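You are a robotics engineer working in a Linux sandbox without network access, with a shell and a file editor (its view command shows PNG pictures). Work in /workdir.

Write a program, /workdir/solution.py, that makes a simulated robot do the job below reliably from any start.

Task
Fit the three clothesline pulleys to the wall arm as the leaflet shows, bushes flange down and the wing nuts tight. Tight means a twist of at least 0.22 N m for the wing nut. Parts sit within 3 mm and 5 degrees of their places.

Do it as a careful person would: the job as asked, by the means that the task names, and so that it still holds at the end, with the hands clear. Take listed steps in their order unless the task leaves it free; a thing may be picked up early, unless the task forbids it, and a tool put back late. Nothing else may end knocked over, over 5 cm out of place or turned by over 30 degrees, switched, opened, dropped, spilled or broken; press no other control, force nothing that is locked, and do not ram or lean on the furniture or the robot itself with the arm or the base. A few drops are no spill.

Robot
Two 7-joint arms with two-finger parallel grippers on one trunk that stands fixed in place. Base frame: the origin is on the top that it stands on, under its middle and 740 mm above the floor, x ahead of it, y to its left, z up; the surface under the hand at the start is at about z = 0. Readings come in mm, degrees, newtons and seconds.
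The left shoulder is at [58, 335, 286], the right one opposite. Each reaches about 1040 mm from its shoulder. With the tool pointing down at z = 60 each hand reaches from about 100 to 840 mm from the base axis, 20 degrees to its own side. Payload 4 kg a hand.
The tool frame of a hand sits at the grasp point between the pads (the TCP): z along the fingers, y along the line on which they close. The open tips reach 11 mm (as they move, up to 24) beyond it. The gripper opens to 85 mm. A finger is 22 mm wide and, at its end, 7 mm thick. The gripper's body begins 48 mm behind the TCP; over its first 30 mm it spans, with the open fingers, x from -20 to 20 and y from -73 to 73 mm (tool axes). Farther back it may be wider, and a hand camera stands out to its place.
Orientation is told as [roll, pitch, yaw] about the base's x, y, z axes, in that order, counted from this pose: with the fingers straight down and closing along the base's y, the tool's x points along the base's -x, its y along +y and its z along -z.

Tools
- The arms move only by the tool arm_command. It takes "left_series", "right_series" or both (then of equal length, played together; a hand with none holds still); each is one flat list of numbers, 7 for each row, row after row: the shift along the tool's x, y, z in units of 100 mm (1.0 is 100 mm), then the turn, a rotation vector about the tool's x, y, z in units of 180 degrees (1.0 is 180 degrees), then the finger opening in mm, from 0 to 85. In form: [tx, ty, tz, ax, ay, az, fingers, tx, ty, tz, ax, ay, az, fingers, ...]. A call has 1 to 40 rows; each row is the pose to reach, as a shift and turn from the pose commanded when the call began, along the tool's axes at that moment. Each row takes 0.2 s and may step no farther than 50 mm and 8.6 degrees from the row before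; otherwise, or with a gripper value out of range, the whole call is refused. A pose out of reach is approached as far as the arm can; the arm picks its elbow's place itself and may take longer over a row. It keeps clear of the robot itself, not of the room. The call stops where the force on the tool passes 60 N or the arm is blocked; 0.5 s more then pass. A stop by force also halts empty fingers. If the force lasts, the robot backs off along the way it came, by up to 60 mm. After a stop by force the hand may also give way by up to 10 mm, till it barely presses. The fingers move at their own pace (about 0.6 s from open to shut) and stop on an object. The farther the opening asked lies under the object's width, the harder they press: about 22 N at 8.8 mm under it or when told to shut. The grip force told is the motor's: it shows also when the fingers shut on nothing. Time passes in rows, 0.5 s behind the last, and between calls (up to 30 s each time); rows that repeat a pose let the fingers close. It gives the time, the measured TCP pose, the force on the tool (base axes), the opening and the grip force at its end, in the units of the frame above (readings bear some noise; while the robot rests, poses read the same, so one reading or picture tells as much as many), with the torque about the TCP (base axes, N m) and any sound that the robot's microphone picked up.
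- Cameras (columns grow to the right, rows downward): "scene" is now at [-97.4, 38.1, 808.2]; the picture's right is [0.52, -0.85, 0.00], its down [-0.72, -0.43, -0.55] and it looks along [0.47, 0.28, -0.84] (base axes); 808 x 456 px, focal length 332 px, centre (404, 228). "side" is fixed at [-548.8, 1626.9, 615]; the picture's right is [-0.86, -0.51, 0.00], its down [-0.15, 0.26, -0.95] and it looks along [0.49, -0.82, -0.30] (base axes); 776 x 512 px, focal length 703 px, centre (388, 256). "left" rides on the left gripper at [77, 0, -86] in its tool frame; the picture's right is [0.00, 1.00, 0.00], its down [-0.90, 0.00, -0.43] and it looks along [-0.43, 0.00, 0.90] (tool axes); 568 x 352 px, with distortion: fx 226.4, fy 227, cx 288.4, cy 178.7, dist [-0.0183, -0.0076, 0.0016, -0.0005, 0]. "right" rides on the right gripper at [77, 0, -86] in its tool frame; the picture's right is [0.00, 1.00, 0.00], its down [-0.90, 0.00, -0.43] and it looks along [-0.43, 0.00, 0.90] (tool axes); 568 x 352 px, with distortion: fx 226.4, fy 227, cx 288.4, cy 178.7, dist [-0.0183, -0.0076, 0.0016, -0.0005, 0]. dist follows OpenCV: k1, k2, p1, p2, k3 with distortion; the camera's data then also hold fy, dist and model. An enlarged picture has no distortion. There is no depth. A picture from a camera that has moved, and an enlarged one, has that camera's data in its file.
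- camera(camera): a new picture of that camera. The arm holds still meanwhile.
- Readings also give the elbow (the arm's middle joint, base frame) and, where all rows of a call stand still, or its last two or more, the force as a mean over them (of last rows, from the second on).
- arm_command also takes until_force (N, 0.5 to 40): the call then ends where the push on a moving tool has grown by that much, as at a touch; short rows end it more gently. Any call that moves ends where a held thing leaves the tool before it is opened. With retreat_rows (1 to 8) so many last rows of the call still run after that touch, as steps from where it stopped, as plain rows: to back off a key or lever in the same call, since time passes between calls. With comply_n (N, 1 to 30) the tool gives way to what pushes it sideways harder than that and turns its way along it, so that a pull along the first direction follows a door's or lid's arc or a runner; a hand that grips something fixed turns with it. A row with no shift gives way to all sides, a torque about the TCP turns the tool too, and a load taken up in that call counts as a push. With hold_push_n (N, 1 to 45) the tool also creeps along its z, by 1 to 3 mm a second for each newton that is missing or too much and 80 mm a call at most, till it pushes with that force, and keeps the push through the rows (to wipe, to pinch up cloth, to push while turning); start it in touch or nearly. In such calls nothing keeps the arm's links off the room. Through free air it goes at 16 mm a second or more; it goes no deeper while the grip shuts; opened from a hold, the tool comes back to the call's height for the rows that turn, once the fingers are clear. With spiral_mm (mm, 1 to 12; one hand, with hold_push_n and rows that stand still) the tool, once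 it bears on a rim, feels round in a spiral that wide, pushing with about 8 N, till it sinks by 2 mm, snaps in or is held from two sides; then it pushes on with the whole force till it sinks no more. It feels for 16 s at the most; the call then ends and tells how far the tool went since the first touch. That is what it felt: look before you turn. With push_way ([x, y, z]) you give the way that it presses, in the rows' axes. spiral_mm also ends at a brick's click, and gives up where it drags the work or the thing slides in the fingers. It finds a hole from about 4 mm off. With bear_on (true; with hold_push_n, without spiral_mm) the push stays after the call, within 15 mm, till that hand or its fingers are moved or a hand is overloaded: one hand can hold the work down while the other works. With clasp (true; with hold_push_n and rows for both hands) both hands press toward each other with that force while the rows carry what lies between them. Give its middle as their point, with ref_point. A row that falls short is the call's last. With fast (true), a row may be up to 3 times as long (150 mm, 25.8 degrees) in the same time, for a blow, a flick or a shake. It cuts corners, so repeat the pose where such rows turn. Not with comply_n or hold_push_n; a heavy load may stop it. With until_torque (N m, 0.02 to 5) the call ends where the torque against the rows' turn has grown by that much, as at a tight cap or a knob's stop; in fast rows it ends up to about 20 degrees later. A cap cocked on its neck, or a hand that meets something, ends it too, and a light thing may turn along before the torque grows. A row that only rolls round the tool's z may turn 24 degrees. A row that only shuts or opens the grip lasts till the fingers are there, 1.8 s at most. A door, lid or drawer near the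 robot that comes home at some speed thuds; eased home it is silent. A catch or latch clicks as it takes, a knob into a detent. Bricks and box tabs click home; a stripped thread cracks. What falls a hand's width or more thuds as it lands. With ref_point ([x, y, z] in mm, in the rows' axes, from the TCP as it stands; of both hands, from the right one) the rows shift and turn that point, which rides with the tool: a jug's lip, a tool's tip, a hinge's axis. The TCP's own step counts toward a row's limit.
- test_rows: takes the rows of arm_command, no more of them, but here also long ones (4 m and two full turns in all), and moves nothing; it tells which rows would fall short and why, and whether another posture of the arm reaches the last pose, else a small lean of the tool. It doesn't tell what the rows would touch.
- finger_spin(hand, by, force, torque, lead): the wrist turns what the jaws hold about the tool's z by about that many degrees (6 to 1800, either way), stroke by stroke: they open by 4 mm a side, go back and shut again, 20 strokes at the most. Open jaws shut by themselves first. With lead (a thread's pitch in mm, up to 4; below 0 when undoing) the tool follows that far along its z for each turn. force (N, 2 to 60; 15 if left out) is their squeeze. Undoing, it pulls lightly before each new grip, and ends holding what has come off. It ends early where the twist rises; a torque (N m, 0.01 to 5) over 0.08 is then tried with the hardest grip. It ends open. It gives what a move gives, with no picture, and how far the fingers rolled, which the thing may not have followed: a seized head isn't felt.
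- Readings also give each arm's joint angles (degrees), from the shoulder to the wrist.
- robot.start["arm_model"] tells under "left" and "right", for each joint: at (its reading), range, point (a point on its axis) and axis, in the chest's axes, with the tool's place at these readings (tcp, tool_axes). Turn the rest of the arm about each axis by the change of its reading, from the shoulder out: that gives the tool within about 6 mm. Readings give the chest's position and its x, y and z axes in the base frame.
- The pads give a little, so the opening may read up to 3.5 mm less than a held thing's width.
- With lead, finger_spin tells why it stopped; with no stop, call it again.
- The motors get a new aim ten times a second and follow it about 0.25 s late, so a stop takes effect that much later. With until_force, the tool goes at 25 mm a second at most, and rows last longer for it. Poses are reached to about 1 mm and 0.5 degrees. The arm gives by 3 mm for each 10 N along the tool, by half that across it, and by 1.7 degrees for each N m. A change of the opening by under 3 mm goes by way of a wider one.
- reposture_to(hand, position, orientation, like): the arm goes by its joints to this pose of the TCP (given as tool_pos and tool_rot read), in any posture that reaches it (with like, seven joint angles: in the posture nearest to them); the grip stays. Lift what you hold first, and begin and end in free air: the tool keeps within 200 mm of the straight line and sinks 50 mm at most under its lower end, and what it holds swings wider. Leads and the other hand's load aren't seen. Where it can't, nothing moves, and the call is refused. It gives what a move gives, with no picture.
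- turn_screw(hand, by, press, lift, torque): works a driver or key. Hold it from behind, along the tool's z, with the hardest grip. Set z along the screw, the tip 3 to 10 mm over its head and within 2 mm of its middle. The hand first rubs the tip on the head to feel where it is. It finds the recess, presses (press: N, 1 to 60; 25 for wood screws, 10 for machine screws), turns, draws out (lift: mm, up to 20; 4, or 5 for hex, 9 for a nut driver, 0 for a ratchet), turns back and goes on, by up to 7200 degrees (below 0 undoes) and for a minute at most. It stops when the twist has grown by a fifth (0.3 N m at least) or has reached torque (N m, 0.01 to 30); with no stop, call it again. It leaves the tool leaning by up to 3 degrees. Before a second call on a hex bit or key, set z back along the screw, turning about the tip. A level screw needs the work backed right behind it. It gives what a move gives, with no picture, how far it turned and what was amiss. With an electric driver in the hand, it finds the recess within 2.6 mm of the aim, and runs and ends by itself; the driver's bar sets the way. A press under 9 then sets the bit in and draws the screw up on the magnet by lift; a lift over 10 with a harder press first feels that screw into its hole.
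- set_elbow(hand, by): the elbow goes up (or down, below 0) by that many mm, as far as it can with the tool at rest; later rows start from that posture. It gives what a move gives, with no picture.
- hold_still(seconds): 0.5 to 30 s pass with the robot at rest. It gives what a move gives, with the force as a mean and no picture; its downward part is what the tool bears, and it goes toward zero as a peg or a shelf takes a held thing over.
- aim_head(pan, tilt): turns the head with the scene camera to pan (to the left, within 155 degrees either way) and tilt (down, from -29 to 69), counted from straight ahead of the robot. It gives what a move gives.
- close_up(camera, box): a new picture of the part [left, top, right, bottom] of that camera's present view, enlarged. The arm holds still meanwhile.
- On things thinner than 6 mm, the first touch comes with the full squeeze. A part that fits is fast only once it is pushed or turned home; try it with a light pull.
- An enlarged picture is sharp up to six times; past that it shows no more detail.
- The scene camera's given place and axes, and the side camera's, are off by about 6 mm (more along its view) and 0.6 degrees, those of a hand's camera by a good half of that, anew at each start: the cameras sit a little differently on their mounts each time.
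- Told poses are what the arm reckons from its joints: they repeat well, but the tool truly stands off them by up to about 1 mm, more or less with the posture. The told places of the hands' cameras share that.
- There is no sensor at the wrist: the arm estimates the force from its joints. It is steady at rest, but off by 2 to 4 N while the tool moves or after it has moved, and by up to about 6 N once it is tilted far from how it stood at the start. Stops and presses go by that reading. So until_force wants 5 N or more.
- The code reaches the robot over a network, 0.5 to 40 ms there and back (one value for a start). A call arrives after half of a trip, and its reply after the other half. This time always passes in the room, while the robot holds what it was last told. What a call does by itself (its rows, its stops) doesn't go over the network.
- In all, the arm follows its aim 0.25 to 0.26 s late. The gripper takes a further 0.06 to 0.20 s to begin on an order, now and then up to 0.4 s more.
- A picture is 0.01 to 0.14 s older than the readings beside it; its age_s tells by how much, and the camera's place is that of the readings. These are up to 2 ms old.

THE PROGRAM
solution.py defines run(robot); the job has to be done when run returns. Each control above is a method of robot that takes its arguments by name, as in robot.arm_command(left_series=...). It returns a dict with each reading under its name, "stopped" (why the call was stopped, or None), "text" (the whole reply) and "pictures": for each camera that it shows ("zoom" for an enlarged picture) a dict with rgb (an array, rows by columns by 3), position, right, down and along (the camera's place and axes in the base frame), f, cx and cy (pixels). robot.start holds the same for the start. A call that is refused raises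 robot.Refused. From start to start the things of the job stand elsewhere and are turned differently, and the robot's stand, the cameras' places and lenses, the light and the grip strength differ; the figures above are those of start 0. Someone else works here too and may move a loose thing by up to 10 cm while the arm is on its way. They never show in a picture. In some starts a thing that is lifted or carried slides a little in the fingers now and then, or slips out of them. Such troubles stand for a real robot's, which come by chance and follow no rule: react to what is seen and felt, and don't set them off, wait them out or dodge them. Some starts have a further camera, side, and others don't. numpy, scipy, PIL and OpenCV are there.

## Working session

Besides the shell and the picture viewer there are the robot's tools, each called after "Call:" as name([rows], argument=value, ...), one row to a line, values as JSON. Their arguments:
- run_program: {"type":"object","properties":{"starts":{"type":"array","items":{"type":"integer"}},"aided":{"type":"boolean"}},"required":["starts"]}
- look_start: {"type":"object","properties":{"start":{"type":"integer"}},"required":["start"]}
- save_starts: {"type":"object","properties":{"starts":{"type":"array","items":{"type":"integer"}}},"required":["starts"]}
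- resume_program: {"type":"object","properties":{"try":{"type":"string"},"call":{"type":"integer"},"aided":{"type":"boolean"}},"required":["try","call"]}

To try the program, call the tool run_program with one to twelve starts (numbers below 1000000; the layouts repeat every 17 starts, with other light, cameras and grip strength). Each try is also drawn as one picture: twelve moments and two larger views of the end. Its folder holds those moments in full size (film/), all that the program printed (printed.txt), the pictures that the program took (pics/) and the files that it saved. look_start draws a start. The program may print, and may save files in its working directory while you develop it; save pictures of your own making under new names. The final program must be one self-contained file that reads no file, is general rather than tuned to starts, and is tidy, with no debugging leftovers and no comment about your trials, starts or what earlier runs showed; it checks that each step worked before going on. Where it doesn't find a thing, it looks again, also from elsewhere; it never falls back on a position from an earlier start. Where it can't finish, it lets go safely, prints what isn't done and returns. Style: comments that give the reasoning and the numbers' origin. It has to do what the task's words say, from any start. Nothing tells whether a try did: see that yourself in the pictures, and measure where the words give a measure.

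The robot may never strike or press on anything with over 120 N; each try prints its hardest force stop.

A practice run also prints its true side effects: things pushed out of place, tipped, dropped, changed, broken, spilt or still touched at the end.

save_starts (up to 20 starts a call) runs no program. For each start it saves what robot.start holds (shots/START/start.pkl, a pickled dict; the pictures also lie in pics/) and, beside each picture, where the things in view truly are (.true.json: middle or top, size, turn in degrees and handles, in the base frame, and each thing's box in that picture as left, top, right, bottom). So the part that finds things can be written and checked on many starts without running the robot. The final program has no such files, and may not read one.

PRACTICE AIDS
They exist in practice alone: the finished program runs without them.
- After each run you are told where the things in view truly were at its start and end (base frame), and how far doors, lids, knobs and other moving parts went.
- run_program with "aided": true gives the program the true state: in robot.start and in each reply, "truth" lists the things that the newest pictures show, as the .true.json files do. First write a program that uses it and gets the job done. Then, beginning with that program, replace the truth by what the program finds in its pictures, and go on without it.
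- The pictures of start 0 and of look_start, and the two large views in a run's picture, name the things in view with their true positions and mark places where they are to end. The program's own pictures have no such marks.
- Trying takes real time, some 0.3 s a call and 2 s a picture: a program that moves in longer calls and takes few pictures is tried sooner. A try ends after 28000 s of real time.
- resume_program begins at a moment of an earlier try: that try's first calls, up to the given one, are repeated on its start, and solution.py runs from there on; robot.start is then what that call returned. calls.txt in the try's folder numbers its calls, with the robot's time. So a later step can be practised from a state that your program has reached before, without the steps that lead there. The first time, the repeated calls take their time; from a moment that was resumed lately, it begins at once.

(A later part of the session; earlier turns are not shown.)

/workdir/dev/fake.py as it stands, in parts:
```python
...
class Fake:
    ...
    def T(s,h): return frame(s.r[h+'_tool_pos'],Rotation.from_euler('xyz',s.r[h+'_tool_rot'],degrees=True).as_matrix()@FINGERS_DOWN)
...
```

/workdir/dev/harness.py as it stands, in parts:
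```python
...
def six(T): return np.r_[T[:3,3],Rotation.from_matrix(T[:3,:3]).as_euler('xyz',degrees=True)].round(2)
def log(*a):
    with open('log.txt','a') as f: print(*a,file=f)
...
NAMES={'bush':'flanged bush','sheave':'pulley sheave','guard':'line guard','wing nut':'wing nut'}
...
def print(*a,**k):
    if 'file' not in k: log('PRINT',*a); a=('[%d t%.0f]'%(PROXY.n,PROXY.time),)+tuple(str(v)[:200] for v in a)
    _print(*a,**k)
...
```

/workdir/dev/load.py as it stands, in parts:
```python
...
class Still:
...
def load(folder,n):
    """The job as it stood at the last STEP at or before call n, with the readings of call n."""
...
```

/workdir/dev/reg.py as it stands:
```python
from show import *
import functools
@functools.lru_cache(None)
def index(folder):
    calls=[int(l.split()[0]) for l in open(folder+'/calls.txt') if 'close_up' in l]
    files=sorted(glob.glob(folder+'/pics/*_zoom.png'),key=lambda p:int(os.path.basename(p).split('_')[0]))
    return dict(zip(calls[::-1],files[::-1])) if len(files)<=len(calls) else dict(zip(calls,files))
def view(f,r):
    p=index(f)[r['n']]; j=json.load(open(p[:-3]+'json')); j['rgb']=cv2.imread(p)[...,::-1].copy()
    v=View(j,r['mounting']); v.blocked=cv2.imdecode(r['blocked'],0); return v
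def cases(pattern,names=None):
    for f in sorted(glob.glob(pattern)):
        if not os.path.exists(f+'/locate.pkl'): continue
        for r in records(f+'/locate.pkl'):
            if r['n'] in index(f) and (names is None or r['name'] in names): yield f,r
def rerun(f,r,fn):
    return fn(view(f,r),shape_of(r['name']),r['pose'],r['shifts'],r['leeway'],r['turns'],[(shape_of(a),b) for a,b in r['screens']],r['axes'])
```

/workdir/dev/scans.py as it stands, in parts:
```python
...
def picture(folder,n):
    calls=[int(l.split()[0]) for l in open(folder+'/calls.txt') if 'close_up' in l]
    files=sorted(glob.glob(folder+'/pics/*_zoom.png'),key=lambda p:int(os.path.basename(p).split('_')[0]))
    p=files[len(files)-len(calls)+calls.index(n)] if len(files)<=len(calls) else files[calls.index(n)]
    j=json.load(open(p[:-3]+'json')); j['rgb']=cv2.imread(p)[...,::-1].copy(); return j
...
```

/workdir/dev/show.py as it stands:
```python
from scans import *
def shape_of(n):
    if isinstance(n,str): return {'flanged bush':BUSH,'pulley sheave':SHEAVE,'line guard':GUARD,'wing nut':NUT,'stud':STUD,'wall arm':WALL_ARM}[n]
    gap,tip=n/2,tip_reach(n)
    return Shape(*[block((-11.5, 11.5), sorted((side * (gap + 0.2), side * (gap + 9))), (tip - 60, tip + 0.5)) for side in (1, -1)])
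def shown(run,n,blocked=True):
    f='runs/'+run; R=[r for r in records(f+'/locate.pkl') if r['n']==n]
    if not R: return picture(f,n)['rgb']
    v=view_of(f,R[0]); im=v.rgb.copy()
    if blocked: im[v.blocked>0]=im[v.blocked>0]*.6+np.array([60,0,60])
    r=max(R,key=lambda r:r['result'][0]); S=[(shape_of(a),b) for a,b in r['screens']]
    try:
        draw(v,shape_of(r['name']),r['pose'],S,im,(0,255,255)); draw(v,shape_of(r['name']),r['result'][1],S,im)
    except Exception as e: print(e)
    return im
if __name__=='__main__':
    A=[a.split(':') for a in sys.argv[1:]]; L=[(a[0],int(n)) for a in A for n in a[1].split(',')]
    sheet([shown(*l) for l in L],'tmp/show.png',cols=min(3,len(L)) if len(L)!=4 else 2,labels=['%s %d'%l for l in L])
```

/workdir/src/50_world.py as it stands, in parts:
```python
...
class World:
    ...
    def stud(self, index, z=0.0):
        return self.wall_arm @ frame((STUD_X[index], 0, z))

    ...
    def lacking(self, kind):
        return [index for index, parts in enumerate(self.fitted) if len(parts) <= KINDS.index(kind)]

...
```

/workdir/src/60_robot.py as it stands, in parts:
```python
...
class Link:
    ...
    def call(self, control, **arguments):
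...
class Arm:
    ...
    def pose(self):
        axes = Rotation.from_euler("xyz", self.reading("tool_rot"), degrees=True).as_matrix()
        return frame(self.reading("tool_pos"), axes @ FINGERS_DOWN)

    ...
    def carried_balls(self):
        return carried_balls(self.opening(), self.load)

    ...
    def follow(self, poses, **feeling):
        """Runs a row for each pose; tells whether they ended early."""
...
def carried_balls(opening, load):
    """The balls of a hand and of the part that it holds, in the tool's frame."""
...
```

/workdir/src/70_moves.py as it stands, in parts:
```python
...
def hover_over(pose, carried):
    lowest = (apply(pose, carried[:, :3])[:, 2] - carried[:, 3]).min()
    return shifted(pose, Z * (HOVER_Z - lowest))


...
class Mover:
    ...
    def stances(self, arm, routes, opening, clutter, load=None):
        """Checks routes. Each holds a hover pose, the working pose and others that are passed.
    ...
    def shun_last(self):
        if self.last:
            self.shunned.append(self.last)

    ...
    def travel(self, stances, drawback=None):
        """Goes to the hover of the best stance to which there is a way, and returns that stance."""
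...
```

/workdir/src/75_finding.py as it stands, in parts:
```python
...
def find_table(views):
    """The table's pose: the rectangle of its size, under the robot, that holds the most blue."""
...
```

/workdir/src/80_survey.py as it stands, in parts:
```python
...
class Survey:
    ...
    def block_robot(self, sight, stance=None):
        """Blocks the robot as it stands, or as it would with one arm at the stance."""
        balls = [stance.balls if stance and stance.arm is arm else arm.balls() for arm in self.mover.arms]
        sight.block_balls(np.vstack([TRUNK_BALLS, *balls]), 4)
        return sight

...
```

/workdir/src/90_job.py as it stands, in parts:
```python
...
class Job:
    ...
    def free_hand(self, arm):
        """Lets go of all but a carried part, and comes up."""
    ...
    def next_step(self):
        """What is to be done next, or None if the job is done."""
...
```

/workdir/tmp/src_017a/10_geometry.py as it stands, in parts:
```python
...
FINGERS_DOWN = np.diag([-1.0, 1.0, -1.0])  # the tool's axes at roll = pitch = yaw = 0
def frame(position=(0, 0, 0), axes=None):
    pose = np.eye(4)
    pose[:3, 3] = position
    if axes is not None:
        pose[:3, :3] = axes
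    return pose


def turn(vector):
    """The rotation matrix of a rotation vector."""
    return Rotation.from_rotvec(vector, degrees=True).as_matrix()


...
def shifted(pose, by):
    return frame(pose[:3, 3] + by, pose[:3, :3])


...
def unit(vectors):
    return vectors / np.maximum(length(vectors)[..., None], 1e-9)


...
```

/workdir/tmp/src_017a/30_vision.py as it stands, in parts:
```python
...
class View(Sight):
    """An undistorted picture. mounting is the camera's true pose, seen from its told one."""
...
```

```bash
cd /workdir && cat > dev/drops.py <<'EOF'

# ======== drop test: practice of the recovery ========
DROP=dict(p=.85,count={},progress=(0,0),rng=None,skip_tighten=True)
_mount=Job.mount
def mount(job,arm,index):
    if DROP['rng'] is None: DROP['rng']=np.random.default_rng(int(abs(job.world.wall_arm[0,3])*100)+SEED)
    rng=DROP['rng']; kind=arm.load.kind; key=(kind.name,len(job.world.lacking(kind)))
    if key not in DROP['count'] and kind.name in DROP_KINDS:
        DROP['count'][key]=1
        if rng.random()<DROP['p']:
            here,there=arm.aim[:3,3],job.world.stud(index)[:3,3]; u=rng.choice([rng.uniform(.2,.8),rng.uniform(.75,1.05)]); routes=[]
            way=unit((there-here)*(1,1,0)); carried=arm.carried_balls(); lean=rng.uniform(-35,35); spot=here*(1-u)+there*u+rng.normal(0,12,3)
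            for yaw in range(0,360,30):
                a=hover_over(frame(spot-way*35,turn(yaw*Z)@turn(lean*Y)@FINGERS_DOWN),carried); routes.append([a,shifted(a,way*45)])
            st=job.mover.stances(arm,routes,85.,[],arm.load)
            if st:
                s=job.mover.travel(st); log('INJECT',kind.name,'u %.2f lean %.0f'%(u,lean),spot[:2].round())
                speed=rng.uniform(2,7); d=s.hover[:3,:3].T@way*speed/100; w=arm.load.width+9; rows=[]
                for k in range(1,7): rows+=[*(d*k),0,0,0,0 if k<3 else min(w,85)]
                r=arm.link.call('arm_command',**{arm.hand+'_series':[float(v) for v in rows]}); arm.aim=arm.pose()
                arm.link.call('hold_still',seconds=1.0); arm.follow([arm.aim])
                log('INJECT did not lose it')
    return _mount(job,arm,index)
Job.mount=mount
if DROP['skip_tighten']:
    def tighten(job,index): job.world.tight.add(index)
    Job.tighten=tighten
    Job.shift_wall_arm=lambda job:False
def STOP(job):
    n=sum(map(len,job.world.fitted))
    if n>DROP['progress'][0]: DROP['progress']=(n,PROXY.time)
    return PROXY.time-DROP['progress'][1]>550 or time.time()-_T0>4500
def work(self):
    for _ in range(200):
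        try:
            for arm in self.arms: self.free_hand(arm)
            step=self.next_step()
            if step is None: return
            step()
        except Trouble as trouble:
            log('PRINT',trouble); self.mover.shun_last()
Job.work=work
SEED=0; DROP_KINDS=list(NAMES)
EOF
(python3 dev/fake.py 0 1 2 3 4 5 6 7 8 > tmp/f0.txt 2>&1 &); python3 dev/fake.py 9 10 11 12 13 14 15 16 > tmp/f1.txt 2>&1; sleep 20; cat tmp/f0.txt tmp/f1.txt | cut -c1-170
python3 - <<'EOF'
import sys; sys.argv=['x']; sys.path.insert(0,'/workdir/dev')
exec(open('/workdir/dev/fake.py').read())
for k in sorted(int(os.path.basename(d)) for d in glob.glob('/workdir/shots/*')):
    rb=Fake(k); job=Job(rb); v=job.survey.block_robot(View(rb.start['pictures']['scene'])); s,T=find_table([v]); print(k,'%.2f'%s,six(T)[[0,1,5]].round(),end='; ')
EOF
```

```text
0 robot 338 s, cpu 14 OK bL bR. bR25. sL. sL sL gL gL gL5 wL TL(0) wL. TL(0) wL TL(0)
1 robot 344 s, cpu 19 OK bL bL5 bL5 sL5 sL10 sR10. gR gR gR wR TR(0) wR TR(0) wL. TL(0)
2 robot 362 s, cpu 19 OK bR. bR bL25. sL5 sR5.. sL17. gL gL gL10 wL. TL(0) wL TL(0) wL TL(2).
3 robot 365 s, cpu 12 OK bR. bR bL. sL sL sR. gR gR10 gR10 wR TR(0) wR TR(0) wR TR(0)
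4 robot 411 s, cpu 17 OK bR bL5. bL10 sL sL5 sL10 gL5 gR. gL25. SHIFT[30. 10.] wL5 TL(0) wL TL(0) wL17. TL(4)
5 robot 423 s, cpu 28 OK bL5 bL17 bL33.> bR5.. sR5 sR. sL5. gL5. gR5. gR. SHIFT[-10. -40.] wR TR(0) wR5.. TR(5) wR5 TR(0)
6 robot 350 s, cpu 12 OK bL bL10 bR10. sR sL. sL gL gL gL. wL TL(0) wL. TL(0) wL TL(0).
7 robot 370 s, cpu 15 OK bL bL bL10 sL5 sL5 sL10 gL gL. gR. wR TR(0) wR TR(0) wL. TL(3).
8 robot 355 s, cpu 21 OK bL. bR. bL17. sL sL sL5 gL. gL gL wL TL(0) wL TL(0) wL TL(0)
9 robot 461 s, cpu 29 OK bR. bR10. bL17. sL5 sR. sL33.> sR5. gR gR5. gL5. wL. TL(0) wL. TL(0) wR.. TR(0)
10 robot 404 s, cpu 19 OK bL bR10.. bL25. sL5 sL10 sR.. gR. gR gR10. SHIFT[  0. -40.] wR TR(0) wR.. TR(12) wL. TL(0)
11 robot 368 s, cpu 18 OK bL bR. bL17. sL sL5 sR5. gR gR. gL. wL. TR(0) wR. TR(0) wR10 TR(0)
12 robot 357 s, cpu 14 OK bR. bR10 bL. sL sL5 sR5. gR gR gR wR TR(0) wR5 TR(0) wR TR(0)
13 robot 427 s, cpu 25 OK bR10. bL25. bR40.> bR sR5 sR5 sR17. gR5 gR gL25. wL TL(0) wL. TL(0) wR. TR(0)
14 robot 424 s, cpu 38 OK bR. bR5 bL5.. sL5 sL sR10.. gR5. gR5 gL5. wL.. TR(0) wR.. TR(7) wL17. TL(4)
15 robot 402 s, cpu 20 OK bR. bR bR17.. sR10.. sL5. sL17 gL10 gR. gR. wR.. TR(7) wR5.. TR(12) wL5... TR(0)
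16 robot 386 s, cpu 16 OK bL bL5. bL17 sL sL5 sR17.. gR gR gR10. wR TR(0) wR TR(0) wR17.. TR(11)
0 0.45 [320. 220.   0.]; 1 0.43 [340. 200.   0.]; 2 0.47 [320. 100.   0.]; 3 0.50 [340. 100.   0.]; 4 0.49 [308. 121. -44.]; 5 0.48 [260. 140.   0.]; 6 0.46 [340. 160.   0.]; 7 0.54 [360. 260.   0.]; 8 0.49 [320. 220.   0.]; 9 0.82 [195. 254.  53.]; 10 0.66 [340. 220.   0.]; 11 0.48 [340. 140.   0.]; 12 0.50 [340. 200.   0.]; 13 0.84 [345.  58.  40.]; 14 0.84 [231. 164.  44.]; 15 0.40 [340. 120.   0.]; 16 0.47 [340. 260.   0.]; 17 0.48 [340. 220.   0.]; 18 0.44 [340. 200.   0.]; 19 0.38 [320.  80.   0.]; 20 0.46 [360. 120.   0.]; 21 0.41 [294. 135. -44.]; 22 0.48 [280. 160.   0.]; 23 0.40 [320. 140.   0.]; 24 0.50 [320. 280.   0.]; 25 0.45 [326. 212.  -2.]; 26 0.51 [300. 140.   0.]; 27 0.52 [340. 200.   0.]; 28 0.50 [340. 160.   0.]; 29 0.43 [326. 232.  -2.]; 30 0.47 [280. 100.   0.]; 31 0.48 [280. 160.   0.]; 32 0.46 [320. 100.   0.]; 33 0.45 [320. 220.   0.]; 38 0.44 [283. 113. -45.]; 55 0.74 [289. 259.  30.]; 72 0.45 [297. 127. -45.]; 
```

```bash
cd /workdir && grep -H "find_table" runs/01[56]_*/log.txt | cut -c1-130; cat > dev/t29.py <<'EOF'
from reg import *
for f in sorted(glob.glob('runs/016_*')):
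    k=int(f.split('start')[1]); start=pickle.load(open(f'shots/{k}/start.pkl','rb'))
    sys.argv=['x']
    from load import Still
    job=Job(Still(start)); C=[json.loads(l) for l in open(f+'/calls.jsonl')][:14]; V=[]
    for c in C:
        job.arms[0].link.readings.update(c['r'])
        if c['name']=='close_up' and c['args']['camera']=='scene' and len(V)<3: V.append(job.survey.block_robot(View(picture(f,c['n']))))
    s,T=find_table(V); print(f,'%.2f'%s,six(T)[[0,1,5]].round())
EOF
python3 dev/t29.py
```

```text
runs/015_start0/log.txt:  find_table -> (0.5396771, [320. 220.   0.   0.   0.   0.]) 0.1s
runs/015_start10/log.txt:  find_table -> (0.70937824, [340. 220.   0.   0.   0.   0.]) 0.1s
runs/015_start13/log.txt:  find_table -> (0.54757816, [280. 100.   0.   0.   0.   0.]) 0.1s
runs/015_start4/log.txt:  find_table -> (0.59187067, [293.55 135.01   0.     0.     0.   -43.5 ]) 0.1s
runs/015_start5/log.txt:  find_table -> (0.5400206, [280. 160.   0.   0.   0.   0.]) 0.1s
runs/015_start9/log.txt:  find_table -> (0.56578493, [300. 140.   0.   0.   0.   0.]) 0.1s
runs/016_start10/log.txt:  find_table -> (0.6959808, [340. 220.   0.   0.   0.   0.]) 0.1s
runs/016_start13/log.txt:  find_table -> (0.5314325, [280. 100.   0.   0.   0.   0.]) 0.1s
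runs/016_start15/log.txt:  find_table -> (0.43800724, [1682.96 1291.38    0.      0.      0.     -7.5 ]) 0.1s
runs/016_start15/log.txt:  find_table -> (0.44161156, [1716.18 1246.88    0.      0.      0.     -9.  ]) 0.1s
runs/016_start15/log.txt:  find_table -> (0.4266575, [320. 100.   0.   0.   0.   0.]) 0.1s
runs/016_start4/log.txt:  find_table -> (0.57473135, [293.55 135.01   0.     0.     0.   -43.5 ]) 0.1s
runs/016_start5/log.txt:  find_table -> (0.5273102, [280. 160.   0.   0.   0.   0.]) 0.1s
runs/016_start9/log.txt:  find_table -> (0.55307454, [300. 140.   0.   0.   0.   0.]) 0.1s
runs/016_start10 0.70 [340. 220.   0.]
runs/016_start13 0.53 [280. 100.   0.]
runs/016_start15 0.38 [320. 120.   0.]
runs/016_start4 0.57 [294. 135. -44.]
runs/016_start5 0.53 [280. 160.   0.]
runs/016_start9 0.55 [300. 140.   0.]
```

```bash
cd /workdir && cat src/*.py dev/harness.py dev/drops.py > solution.py && python3 -m py_compile solution.py
```

```text
(no output)
```

Call:
run_program(starts=[0,1,3,5,6,7,8,11,12,13,14,16], aided=true)

```text
start 0: the program ran to its end; ended at 1945 s after 802 calls; force stops 0; side effects: none; picture: runs/017_start0/film.png
truly, at the start (base frame, mm): wall arm middle [347.0, 150.0, 40.0], turned -85.0 degrees; flanged bush middle [230.0, 282.0, 12.0], turned 63.0 degrees; pulley sheave middle [348.0, 453.0, 9.0], turned -9.0 degrees; line guard middle [187.0, -103.0, 18.0], turned 0.0 degrees; flanged bush middle [142.0, 301.0, 12.0], turned 128.0 degrees; pulley sheave middle [193.0, 619.0, 9.0], turned 165.0 degrees; line guard middle [596.0, -91.0, 18.0], turned -62.0 degrees; flanged bush middle [507.0, 620.0, 12.0], turned 145.0 degrees; pulley sheave middle [386.0, 561.0, 9.0], turned -45.0 degrees; line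 guard middle [273.0, -241.0, 18.0], turned 129.0 degrees; wing nut middle [195.0, -216.0, 11.0], turned 161.0 degrees; wing nut middle [457.0, -3.0, 11.0], turned 179.0 degrees; wing nut middle [418.0, -70.0, 11.0], turned -129.0 degrees; leaflet middle [616.0, 226.0, 133.0], turned -91.0 degrees
truly, at the end (base frame, mm): wall arm middle [347.0, 150.0, 40.0], turned -85.0 degrees; flanged bush middle [340.0, 232.0, 28.0], turned 58.0 degrees; pulley sheave middle [340.0, 232.0, 28.0], turned -81.0 degrees; line guard middle [349.0, 128.0, 27.0], turned -85.0 degrees; flanged bush middle [348.0, 128.0, 28.0], turned 124.0 degrees; pulley sheave middle [358.0, 21.0, 28.0], turned 112.0 degrees; line guard middle [340.0, 232.0, 27.0], turned 95.0 degrees; flanged bush middle [358.0, 22.0, 28.0], turned 47.0 degrees; pulley sheave middle [349.0, 128.0, 28.0], turned 119.0 degrees; line guard middle [358.0, 23.0, 27.0], turned 95.0 degrees; wing nut middle [339.0, 232.0, 63.0], turned 64.0 degrees; wing nut middle [459.0, 66.0, 11.0], turned 6.0 degrees; wing nut middle [358.0, 23.0, 63.0], turned -179.0 degrees
solution.py:2267: UserWarning: Gimbal lock detected. Setting third angle to zero since it is not possible to uniquely determine all angles.
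  if owner: log(name.upper(),*[short(v) for v in a[1:]])
[802 t1946] Not done: wing nut on stud 2, tightening stud 2.
[802 t1946] end real 4587 cpu 899

start 1: the program ran to its end; ended at 1183 s after 538 calls; force stops 0; side effects: none; picture: runs/017_start1/film.png
truly, at the start (base frame, mm): wall arm middle [317.0, 191.0, 40.0], turned -91.0 degrees; flanged bush middle [484.0, 553.0, 12.0], turned -94.0 degrees; pulley sheave middle [221.0, 177.0, 9.0], turned 179.0 degrees; line guard middle [479.0, -209.0, 18.0], turned -160.0 degrees; flanged bush middle [242.0, 552.0, 12.0], turned -28.0 degrees; pulley sheave middle [433.0, 212.0, 9.0], turned -19.0 degrees; line guard middle [279.0, -55.0, 18.0], turned -86.0 degrees; flanged bush middle [289.0, 410.0, 12.0], turned -80.0 degrees; pulley sheave middle [171.0, 364.0, 9.0], turned -78.0 degrees; line guard middle [388.0, -145.0, 18.0], turned -36.0 degrees; wing nut middle [266.0, -234.0, 11.0], turned -136.0 degrees; wing nut middle [430.0, 129.0, 11.0], turned 32.0 degrees; wing nut middle [247.0, -108.0, 11.0], turned -76.0 degrees; leaflet middle [590.0, 256.0, 133.0], turned -86.0 degrees
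truly, at the end (base frame, mm): wall arm middle [317.0, 191.0, 40.0], turned -91.0 degrees; flanged bush middle [316.0, 168.0, 28.0], turned -100.0 degrees; pulley sheave middle [318.0, 274.0, 28.0], turned -158.0 degrees; line guard middle [341.0, -50.0, 18.0], turned 175.0 degrees; flanged bush middle [314.0, 63.0, 28.0], turned 116.0 degrees; pulley sheave middle [315.0, 62.0, 28.0], turned -138.0 degrees; line guard middle [88.0, 149.0, 18.0], turned 4.0 degrees; flanged bush middle [318.0, 274.0, 28.0], turned -148.0 degrees; pulley sheave middle [316.0, 168.0, 28.0], turned 130.0 degrees; line guard middle [178.0, 151.0, 18.0], turned 1.0 degrees; wing nut middle [266.0, -234.0, 11.0], turned -136.0 degrees; wing nut middle [430.0, 129.0, 11.0], turned 32.0 degrees; wing nut middle [247.0, -108.0, 11.0], turned -76.0 degrees; leaflet middle [590.0, 256.0, 133.0], turned -86.0 degrees
solution.py:2267: UserWarning: Gimbal lock detected. Setting third angle to zero since it is not possible to uniquely determine all angles.
  if owner: log(name.upper(),*[short(v) for v in a[1:]])
[538 t1183] Not done: guard on stud 1, guard on stud 2, guard on stud 3, wing nut on stud 1, wing nut on stud 2, wing nut on stud 3, tightening stud 1, tightening stud 2, tightening stud 3.
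[538 t1183] end real 3065 cpu 608

start 3: the program ran to its end; ended at 1910 s after 748 calls; force stops 0; side effects: none; picture: runs/017_start3/film.png
truly, at the start (base frame, mm): wall arm middle [228.0, 127.0, 40.0], turned -5.0 degrees; flanged bush middle [466.0, 221.0, 12.0], turned 86.0 degrees; pulley sheave middle [251.0, 316.0, 9.0], turned -50.0 degrees; line guard middle [274.0, -337.0, 18.0], turned -145.0 degrees; flanged bush middle [405.0, 452.0, 12.0], turned -73.0 degrees; pulley sheave middle [338.0, 10.0, 9.0], turned 155.0 degrees; line guard middle [464.0, 93.0, 18.0], turned 82.0 degrees; flanged bush middle [323.0, 292.0, 12.0], turned 108.0 degrees; pulley sheave middle [382.0, 383.0, 9.0], turned 129.0 degrees; line guard middle [417.0, -107.0, 18.0], turned 81.0 degrees; wing nut middle [279.0, -176.0, 11.0], turned 19.0 degrees; wing nut middle [216.0, -89.0, 11.0], turned -39.0 degrees; wing nut middle [413.0, 4.0, 11.0], turned 128.0 degrees; leaflet middle [620.0, 108.0, 133.0], turned -90.0 degrees
truly, at the end (base frame, mm): wall arm middle [228.0, 127.0, 40.0], turned -5.0 degrees; flanged bush middle [147.0, 134.0, 28.0], turned 105.0 degrees; pulley sheave middle [147.0, 134.0, 28.0], turned -4.0 degrees; line guard middle [252.0, 125.0, 27.0], turned 175.0 degrees; flanged bush middle [355.0, 115.0, 28.0], turned -114.0 degrees; pulley sheave middle [251.0, 125.0, 28.0], turned 165.0 degrees; line guard middle [147.0, 134.0, 28.0], turned -5.0 degrees; flanged bush middle [251.0, 125.0, 28.0], turned -2.0 degrees; pulley sheave middle [356.0, 115.0, 28.0], turned -82.0 degrees; line guard middle [355.0, 116.0, 27.0], turned 176.0 degrees; wing nut middle [251.0, 125.0, 63.0], turned -95.0 degrees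; wing nut middle [140.0, 110.0, 55.0], turned 29.0 degrees; wing nut middle [355.0, 116.0, 63.0], turned -61.0 degrees
solution.py:2267: UserWarning: Gimbal lock detected. Setting third angle to zero since it is not possible to uniquely determine all angles.
  if owner: log(name.upper(),*[short(v) for v in a[1:]])
[747 t1910] Not done: wing nut on stud 1, tightening stud 1.
[747 t1910] end real 4771 cpu 1123

start 5: the program ran to its end; ended at 1695 s after 782 calls; force stops 0; side effects: polea guard0 on the floor; picture: runs/017_start5/film.png
truly, at the start (base frame, mm): wall arm middle [186.0, 176.0, 40.0], turned 172.0 degrees; flanged bush middle [61.0, 435.0, 12.0], turned -14.0 degrees; pulley sheave middle [467.0, 531.0, 9.0], turned 135.0 degrees; line guard middle [196.0, 49.0, 18.0], turned 139.0 degrees; flanged bush middle [324.0, 391.0, 12.0], turned -12.0 degrees; pulley sheave middle [355.0, 295.0, 9.0], turned -174.0 degrees; line guard middle [446.0, -192.0, 18.0], turned -51.0 degrees; flanged bush middle [210.0, 464.0, 12.0], turned -72.0 degrees; pulley sheave middle [217.0, 331.0, 9.0], turned 23.0 degrees; line guard middle [114.0, -222.0, 18.0], turned -143.0 degrees; wing nut middle [306.0, -145.0, 11.0], turned 20.0 degrees; wing nut middle [394.0, 92.0, 11.0], turned 139.0 degrees; wing nut middle [202.0, -106.0, 11.0], turned -104.0 degrees; leaflet middle [552.0, 110.0, 133.0], turned -84.0 degrees
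truly, at the end (base frame, mm): wall arm middle [186.0, 176.0, 40.0], turned 172.0 degrees; flanged bush middle [60.0, 194.0, 28.0], turned -77.0 degrees; pulley sheave middle [269.0, 164.0, 28.0], turned 117.0 degrees; line guard middle [-27.0, 172.0, -726.0], turned 128.0 degrees; flanged bush middle [269.0, 164.0, 28.0], turned 180.0 degrees; pulley sheave middle [60.0, 194.0, 28.0], turned -104.0 degrees; line guard middle [269.0, 164.0, 27.0], turned -8.0 degrees; flanged bush middle [165.0, 179.0, 28.0], turned -125.0 degrees; pulley sheave middle [165.0, 179.0, 28.0], turned -49.0 degrees; line guard middle [164.0, 178.0, 27.0], turned -9.0 degrees; wing nut middle [306.0, -145.0, 11.0], turned 20.0 degrees; wing nut middle [394.0, 92.0, 11.0], turned 139.0 degrees; wing nut middle [202.0, -106.0, 11.0], turned -104.0 degrees
solution.py:2267: UserWarning: Gimbal lock detected. Setting third angle to zero since it is not possible to uniquely determine all angles.
  if owner: log(name.upper(),*[short(v) for v in a[1:]])
[781 t1695] Not done: guard on stud 3, wing nut on stud 1, wing nut on stud 2, wing nut on stud 3, tightening stud 1, tightening stud 2, tightening stud 3.
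[781 t1695] end real 3162 cpu 352

start 6: the program ran to its end; ended at 1934 s after 779 calls; force stops 0; side effects: polea guard2 on the floor; picture: runs/017_start6/film.png
truly, at the start (base frame, mm): wall arm middle [381.0, 145.0, 40.0], turned -87.0 degrees; flanged bush middle [396.0, 451.0, 12.0], turned -22.0 degrees; pulley sheave middle [478.0, 455.0, 9.0], turned 42.0 degrees; line guard middle [165.0, -76.0, 18.0], turned 145.0 degrees; flanged bush middle [198.0, 406.0, 12.0], turned 50.0 degrees; pulley sheave middle [263.0, 262.0, 9.0], turned -83.0 degrees; line guard middle [183.0, -231.0, 18.0], turned -136.0 degrees; flanged bush middle [255.0, 433.0, 12.0], turned 134.0 degrees; pulley sheave middle [315.0, 568.0, 9.0], turned 33.0 degrees; line guard middle [420.0, -103.0, 18.0], turned 110.0 degrees; wing nut middle [244.0, 31.0, 11.0], turned -27.0 degrees; wing nut middle [403.0, -286.0, 11.0], turned -62.0 degrees; wing nut middle [427.0, -217.0, 11.0], turned -18.0 degrees; leaflet middle [587.0, 166.0, 133.0], turned -84.0 degrees
truly, at the end (base frame, mm): wall arm middle [380.0, 145.0, 40.0], turned -87.0 degrees; flanged bush middle [375.0, 227.0, 28.0], turned -124.0 degrees; pulley sheave middle [374.0, 227.0, 28.0], turned 155.0 degrees; line guard middle [382.0, 123.0, 27.0], turned -87.0 degrees; flanged bush middle [381.0, 122.0, 28.0], turned 62.0 degrees; pulley sheave middle [387.0, 18.0, 28.0], turned -90.0 degrees; line guard middle [386.0, 18.0, 27.0], turned -87.0 degrees; flanged bush middle [386.0, 18.0, 28.0], turned -66.0 degrees; pulley sheave middle [381.0, 122.0, 28.0], turned -54.0 degrees; line guard middle [-408.0, 188.0, -722.0], turned -113.0 degrees; wing nut middle [244.0, 31.0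, 11.0], turned -27.0 degrees; wing nut middle [403.0, -286.0, 11.0], turned -62.0 degrees; wing nut middle [427.0, -217.0, 11.0], turned -18.0 degrees; leaflet middle [587.0, 166.0, 133.0], turned -84.0 degrees
[779 t1934] Not done: guard on stud 1, wing nut on stud 1, wing nut on stud 2, wing nut on stud 3, tightening stud 1, tightening stud 2, tightening stud 3.
[779 t1934] end real 4470 cpu 805

start 7: the program ran to its end; ended at 1622 s after 754 calls; force stops 0; side effects: none; picture: runs/017_start7/film.png
truly, at the start (base frame, mm): wall arm middle [335.0, 270.0, 40.0], turned -2.0 degrees; flanged bush middle [369.0, 454.0, 12.0], turned -99.0 degrees; pulley sheave middle [335.0, 674.0, 9.0], turned -77.0 degrees; line guard middle [252.0, 78.0, 18.0], turned 75.0 degrees; flanged bush middle [365.0, 543.0, 12.0], turned -63.0 degrees; pulley sheave middle [229.0, 651.0, 9.0], turned 51.0 degrees; line guard middle [271.0, -85.0, 18.0], turned 154.0 degrees; flanged bush middle [450.0, 459.0, 12.0], turned -156.0 degrees; pulley sheave middle [312.0, 362.0, 9.0], turned 5.0 degrees; line guard middle [446.0, 65.0, 18.0], turned 166.0 degrees; wing nut middle [367.0, 18.0, 11.0], turned 110.0 degrees; wing nut middle [110.0, 97.0, 11.0], turned -153.0 degrees; wing nut middle [510.0, -151.0, 11.0], turned -31.0 degrees; leaflet middle [619.0, 250.0, 133.0], turned -90.0 degrees
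truly, at the end (base frame, mm): wall arm middle [335.0, 271.0, 40.0], turned -2.0 degrees; flanged bush middle [252.0, 274.0, 28.0], turned 18.0 degrees; pulley sheave middle [462.0, 266.0, 28.0], turned 141.0 degrees; line guard middle [357.0, 270.0, 27.0], turned -2.0 degrees; flanged bush middle [462.0, 266.0, 28.0], turned -96.0 degrees; pulley sheave middle [357.0, 270.0, 28.0], turned 8.0 degrees; line guard middle [463.0, 267.0, 27.0], turned 178.0 degrees; flanged bush middle [357.0, 270.0, 28.0], turned 142.0 degrees; pulley sheave middle [252.0, 274.0, 28.0], turned 108.0 degrees; line guard middle [251.0, 273.0, 27.0], turned 177.0 degrees; wing nut middle [357.0, 270.0, 63.0], turned -32.0 degrees; wing nut middle [252.0, 274.0, 63.0], turned -19.0 degrees; wing nut middle [462.0, 266.0, 63.0], turned 43.0 degrees; leaflet middle [619.0, 250.0, 133.0], turned -90.0 degrees
solution.py:2267: UserWarning: Gimbal lock detected. Setting third angle to zero since it is not possible to uniquely determine all angles.
  if owner: log(name.upper(),*[short(v) for v in a[1:]])
[750 t1622] All three pulleys are fitted and tight.
[750 t1622] end real 3826 cpu 585

start 8: the program ran to its end; ended at 1943 s after 679 calls; force stops 0; side effects: none; picture: runs/017_start8/film.png
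truly, at the start (base frame, mm): wall arm middle [327.0, 61.0, 40.0], turned -88.0 degrees; flanged bush middle [220.0, 238.0, 12.0], turned 60.0 degrees; pulley sheave middle [445.0, 491.0, 9.0], turned 95.0 degrees; line guard middle [447.0, 289.0, 18.0], turned -117.0 degrees; flanged bush middle [303.0, 569.0, 12.0], turned 138.0 degrees; pulley sheave middle [405.0, 390.0, 9.0], turned -115.0 degrees; line guard middle [446.0, 124.0, 18.0], turned 71.0 degrees; flanged bush middle [632.0, 473.0, 12.0], turned -159.0 degrees; pulley sheave middle [299.0, 362.0, 9.0], turned 116.0 degrees; line guard middle [226.0, -225.0, 18.0], turned -23.0 degrees; wing nut middle [437.0, -2.0, 11.0], turned 29.0 degrees; wing nut middle [219.0, -59.0, 11.0], turned -76.0 degrees; wing nut middle [240.0, -133.0, 11.0], turned 95.0 degrees; leaflet middle [619.0, 200.0, 133.0], turned -90.0 degrees
truly, at the end (base frame, mm): wall arm middle [327.0, 61.0, 40.0], turned -88.0 degrees; flanged bush middle [327.0, 39.0, 28.0], turned 98.0 degrees; pulley sheave middle [325.0, 145.0, 28.0], turned 19.0 degrees; line guard middle [447.0, 289.0, 18.0], turned -117.0 degrees; flanged bush middle [330.0, -66.0, 28.0], turned 171.0 degrees; pulley sheave middle [327.0, 39.0, 28.0], turned -88.0 degrees; line guard middle [446.0, 124.0, 18.0], turned 71.0 degrees; flanged bush middle [326.0, 144.0, 28.0], turned -52.0 degrees; pulley sheave middle [330.0, -66.0, 28.0], turned -58.0 degrees; line guard middle [190.0, 68.0, 32.0], turned -59.0 degrees; wing nut middle [438.0, -2.0, 11.0], turned 30.0 degrees; wing nut middle [218.0, -61.0, 11.0], turned -67.0 degrees; wing nut middle [240.0, -133.0, 11.0], turned 95.0 degrees
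[678 t1943] Not done: guard on stud 1, guard on stud 2, guard on stud 3, wing nut on stud 1, wing nut on stud 2, wing nut on stud 3, tightening stud 1, tightening stud 2, tightening stud 3.
[678 t1943] end real 4492 cpu 810

start 11: the program ran to its end; ended at 1882 s after 732 calls; force stops 0; side effects: none; picture: runs/017_start11/film.png
truly, at the start (base frame, mm): wall arm middle [375.0, 105.0, 40.0], turned 102.0 degrees; flanged bush middle [582.0, 406.0, 12.0], turned 179.0 degrees; pulley sheave middle [115.0, 205.0, 9.0], turned 128.0 degrees; line guard middle [180.0, 122.0, 18.0], turned -120.0 degrees; flanged bush middle [154.0, 504.0, 12.0], turned 112.0 degrees; pulley sheave middle [323.0, 458.0, 9.0], turned -130.0 degrees; line guard middle [207.0, -30.0, 18.0], turned 164.0 degrees; flanged bush middle [258.0, 300.0, 12.0], turned -65.0 degrees; pulley sheave middle [420.0, 379.0, 9.0], turned 110.0 degrees; line guard middle [151.0, -130.0, 18.0], turned 1.0 degrees; wing nut middle [208.0, 242.0, 11.0], turned 38.0 degrees; wing nut middle [132.0, -33.0, 11.0], turned 33.0 degrees; wing nut middle [384.0, -134.0, 11.0], turned -166.0 degrees; leaflet middle [591.0, 77.0, 133.0], turned -93.0 degrees
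truly, at the end (base frame, mm): wall arm middle [375.0, 105.0, 40.0], turned 102.0 degrees; flanged bush middle [391.0, 24.0, 28.0], turned 110.0 degrees; pulley sheave middle [350.0, 230.0, 28.0], turned -43.0 degrees; line guard middle [370.0, 127.0, 27.0], turned 102.0 degrees; flanged bush middle [350.0, 230.0, 28.0], turned 128.0 degrees; pulley sheave middle [370.0, 127.0, 28.0], turned 128.0 degrees; line guard middle [350.0, 231.0, 27.0], turned -78.0 degrees; flanged bush middle [370.0, 128.0, 28.0], turned 148.0 degrees; pulley sheave middle [392.0, 24.0, 28.0], turned -98.0 degrees; line guard middle [391.0, 24.0, 27.0], turned 100.0 degrees; wing nut middle [370.0, 127.0, 63.0], turned -34.0 degrees; wing nut middle [368.0, 52.0, 30.0], turned 130.0 degrees; wing nut middle [349.0, 230.0, 63.0], turned -48.0 degrees
[731 t1852] Not done: wing nut on stud 1, tightening stud 1.
[731 t1852] end real 4704 cpu 1135

start 12: the program ran to its end; ended at 1248 s after 633 calls; force stops 0; side effects: none; picture: runs/017_start12/film.png
truly, at the start (base frame, mm): wall arm middle [228.0, 118.0, 40.0], turned 17.0 degrees; flanged bush middle [348.0, 525.0, 12.0], turned 4.0 degrees; pulley sheave middle [213.0, 576.0, 9.0], turned -4.0 degrees; line guard middle [363.0, -30.0, 18.0], turned 31.0 degrees; flanged bush middle [272.0, 255.0, 12.0], turned -56.0 degrees; pulley sheave middle [544.0, 562.0, 9.0], turned -72.0 degrees; line guard middle [574.0, -193.0, 18.0], turned 102.0 degrees; flanged bush middle [450.0, 305.0, 12.0], turned 68.0 degrees; pulley sheave middle [199.0, 317.0, 9.0], turned 24.0 degrees; line guard middle [454.0, -39.0, 18.0], turned 92.0 degrees; wing nut middle [118.0, -90.0, 11.0], turned -25.0 degrees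; wing nut middle [396.0, -106.0, 11.0], turned 121.0 degrees; wing nut middle [480.0, 27.0, 11.0], turned -67.0 degrees; leaflet middle [619.0, 200.0, 133.0], turned -90.0 degrees
truly, at the end (base frame, mm): wall arm middle [228.0, 118.0, 40.0], turned 17.0 degrees; flanged bush middle [351.0, 156.0, 28.0], turned -67.0 degrees; pulley sheave middle [148.0, 94.0, 28.0], turned 170.0 degrees; line guard middle [351.0, 156.0, 27.0], turned 18.0 degrees; flanged bush middle [149.0, 94.0, 28.0], turned -105.0 degrees; pulley sheave middle [351.0, 156.0, 28.0], turned -93.0 degrees; line guard middle [250.0, 125.0, 27.0], turned -161.0 degrees; flanged bush middle [250.0, 126.0, 28.0], turned -109.0 degrees; pulley sheave middle [250.0, 126.0, 28.0], turned -22.0 degrees; line guard middle [149.0, 94.0, 27.0], turned -163.0 degrees; wing nut middle [150.0, 94.0, 63.0], turned -74.0 degrees; wing nut middle [350.0, 156.0, 63.0], turned 62.0 degrees; wing nut middle [250.0, 125.0, 63.0], turned -161.0 degrees; leaflet middle [619.0, 200.0, 133.0], turned -90.0 degrees
[631 t1248] All three pulleys are fitted and tight.
[631 t1248] end real 2598 cpu 381

start 13: the program ran to its end; ended at 1469 s after 685 calls; force stops 0; side effects: none; picture: runs/017_start13/film.png
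truly, at the start (base frame, mm): wall arm middle [283.0, 130.0, 40.0], turned -89.0 degrees; flanged bush middle [92.0, 229.0, 12.0], turned -122.0 degrees; pulley sheave middle [152.0, 306.0, 9.0], turned 92.0 degrees; line guard middle [403.0, 68.0, 18.0], turned 87.0 degrees; flanged bush middle [54.0, 460.0, 12.0], turned 89.0 degrees; pulley sheave middle [105.0, 61.0, 9.0], turned -52.0 degrees; line guard middle [452.0, -179.0, 18.0], turned -116.0 degrees; flanged bush middle [401.0, 498.0, 12.0], turned -147.0 degrees; pulley sheave middle [414.0, 308.0, 9.0], turned -105.0 degrees; line guard middle [46.0, -101.0, 18.0], turned -18.0 degrees; wing nut middle [587.0, -221.0, 11.0], turned -16.0 degrees; wing nut middle [386.0, -86.0, 11.0], turned 145.0 degrees; wing nut middle [334.0, -238.0, 11.0], turned 144.0 degrees; leaflet middle [569.0, 100.0, 133.0], turned -90.0 degrees
truly, at the end (base frame, mm): wall arm middle [283.0, 130.0, 40.0], turned -89.0 degrees; flanged bush middle [286.0, 2.0, 28.0], turned 125.0 degrees; pulley sheave middle [281.0, 213.0, 28.0], turned -54.0 degrees; line guard middle [285.0, 2.0, 27.0], turned -89.0 degrees; flanged bush middle [281.0, 212.0, 28.0], turned 48.0 degrees; pulley sheave middle [286.0, 2.0, 28.0], turned 6.0 degrees; line guard middle [281.0, 213.0, 27.0], turned 92.0 degrees; flanged bush middle [282.0, 107.0, 28.0], turned -155.0 degrees; pulley sheave middle [282.0, 108.0, 28.0], turned 128.0 degrees; line guard middle [79.0, -39.0, 14.0], turned 120.0 degrees; wing nut middle [587.0, -221.0, 11.0], turned -16.0 degrees; wing nut middle [386.0, -86.0, 11.0], turned 145.0 degrees; wing nut middle [334.0, -238.0, 11.0], turned 144.0 degrees
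solution.py:2267: UserWarning: Gimbal lock detected. Setting third angle to zero since it is not possible to uniquely determine all angles.
  if owner: log(name.upper(),*[short(v) for v in a[1:]])
[685 t1469] Not done: guard on stud 2, wing nut on stud 1, wing nut on stud 2, wing nut on stud 3, tightening stud 1, tightening stud 2, tightening stud 3.
[685 t1469] end real 3227 cpu 477

start 14: the program ran to its end; ended at 2064 s after 888 calls; force stops 0; side effects: none; picture: runs/017_start14/film.png
truly, at the start (base frame, mm): wall arm middle [173.0, 121.0, 40.0], turned -88.0 degrees; flanged bush middle [412.0, 305.0, 12.0], turned -175.0 degrees; pulley sheave middle [365.0, 95.0, 9.0], turned -180.0 degrees; line guard middle [144.0, -234.0, 18.0], turned 47.0 degrees; flanged bush middle [280.0, 468.0, 12.0], turned -59.0 degrees; pulley sheave middle [221.0, 385.0, 9.0], turned 76.0 degrees; line guard middle [438.0, 6.0, 18.0], turned 5.0 degrees; flanged bush middle [287.0, 268.0, 12.0], turned 176.0 degrees; pulley sheave middle [332.0, 404.0, 9.0], turned 1.0 degrees; line guard middle [372.0, 172.0, 18.0], turned 1.0 degrees; wing nut middle [552.0, -165.0, 11.0], turned 62.0 degrees; wing nut middle [72.0, -85.0, 11.0], turned 154.0 degrees; wing nut middle [326.0, -54.0, 11.0], turned -166.0 degrees; leaflet middle [569.0, 150.0, 133.0], turned -90.0 degrees
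truly, at the end (base frame, mm): wall arm middle [173.0, 121.0, 40.0], turned -88.0 degrees; flanged bush middle [176.0, -6.0, 28.0], turned -62.0 degrees; pulley sheave middle [171.0, 203.0, 28.0], turned -129.0 degrees; line guard middle [173.0, 99.0, 27.0], turned 92.0 degrees; flanged bush middle [174.0, 100.0, 28.0], turned 9.0 degrees; pulley sheave middle [173.0, 99.0, 28.0], turned 99.0 degrees; line guard middle [170.0, 204.0, 27.0], turned -88.0 degrees; flanged bush middle [171.0, 204.0, 28.0], turned -85.0 degrees; pulley sheave middle [176.0, -6.0, 28.0], turned -177.0 degrees; line guard middle [176.0, -6.0, 27.0], turned 91.0 degrees; wing nut middle [171.0, 204.0, 63.0], turned -148.0 degrees; wing nut middle [72.0, -85.0, 11.0], turned 154.0 degrees; wing nut middle [174.0, 99.0, 63.0], turned -41.0 degrees
solution.py:2267: UserWarning: Gimbal lock detected. Setting third angle to zero since it is not possible to uniquely determine all angles.
  if owner: log(name.upper(),*[short(v) for v in a[1:]])
[886 t2064] Not done: wing nut on stud 3, tightening stud 1, tightening stud 3.
[886 t2064] end real 4572 cpu 715

start 16: the program ran to its end; ended at 1362 s after 686 calls; force stops 0; side effects: none; picture: runs/017_start16/film.png
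truly, at the start (base frame, mm): wall arm middle [337.0, 263.0, 40.0], turned -178.0 degrees; flanged bush middle [430.0, 546.0, 12.0], turned -52.0 degrees; pulley sheave middle [285.0, 567.0, 9.0], turned -135.0 degrees; line guard middle [107.0, 157.0, 18.0], turned 60.0 degrees; flanged bush middle [167.0, 652.0, 12.0], turned 45.0 degrees; pulley sheave middle [435.0, 423.0, 9.0], turned -161.0 degrees; line guard middle [408.0, 75.0, 18.0], turned -100.0 degrees; flanged bush middle [365.0, 466.0, 12.0], turned 115.0 degrees; pulley sheave middle [228.0, 434.0, 9.0], turned 36.0 degrees; line guard middle [310.0, -132.0, 18.0], turned 128.0 degrees; wing nut middle [212.0, -36.0, 11.0], turned 35.0 degrees; wing nut middle [118.0, 248.0, 11.0], turned 28.0 degrees; wing nut middle [278.0, 66.0, 11.0], turned 46.0 degrees; leaflet middle [622.0, 241.0, 133.0], turned -90.0 degrees
truly, at the end (base frame, mm): wall arm middle [337.0, 263.0, 40.0], turned -178.0 degrees; flanged bush middle [419.0, 266.0, 28.0], turned -46.0 degrees; pulley sheave middle [419.0, 265.0, 28.0], turned 160.0 degrees; line guard middle [210.0, 259.0, 27.0], turned 2.0 degrees; flanged bush middle [210.0, 259.0, 28.0], turned -76.0 degrees; pulley sheave middle [210.0, 259.0, 28.0], turned -147.0 degrees; line guard middle [315.0, 262.0, 27.0], turned 2.0 degrees; flanged bush middle [314.0, 262.0, 28.0], turned 120.0 degrees; pulley sheave middle [314.0, 262.0, 28.0], turned 34.0 degrees; line guard middle [420.0, 266.0, 27.0], turned -179.0 degrees; wing nut middle [314.0, 262.0, 63.0], turned -137.0 degrees; wing nut middle [209.0, 259.0, 63.0], turned 16.0 degrees; wing nut middle [419.0, 265.0, 63.0], turned -71.0 degrees
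solution.py:2267: UserWarning: Gimbal lock detected. Setting third angle to zero since it is not possible to uniquely determine all angles.
  if owner: log(name.upper(),*[short(v) for v in a[1:]])
[685 t1362] All three pulleys are fitted and tight.
[685 t1362] end real 2696 cpu 334
```

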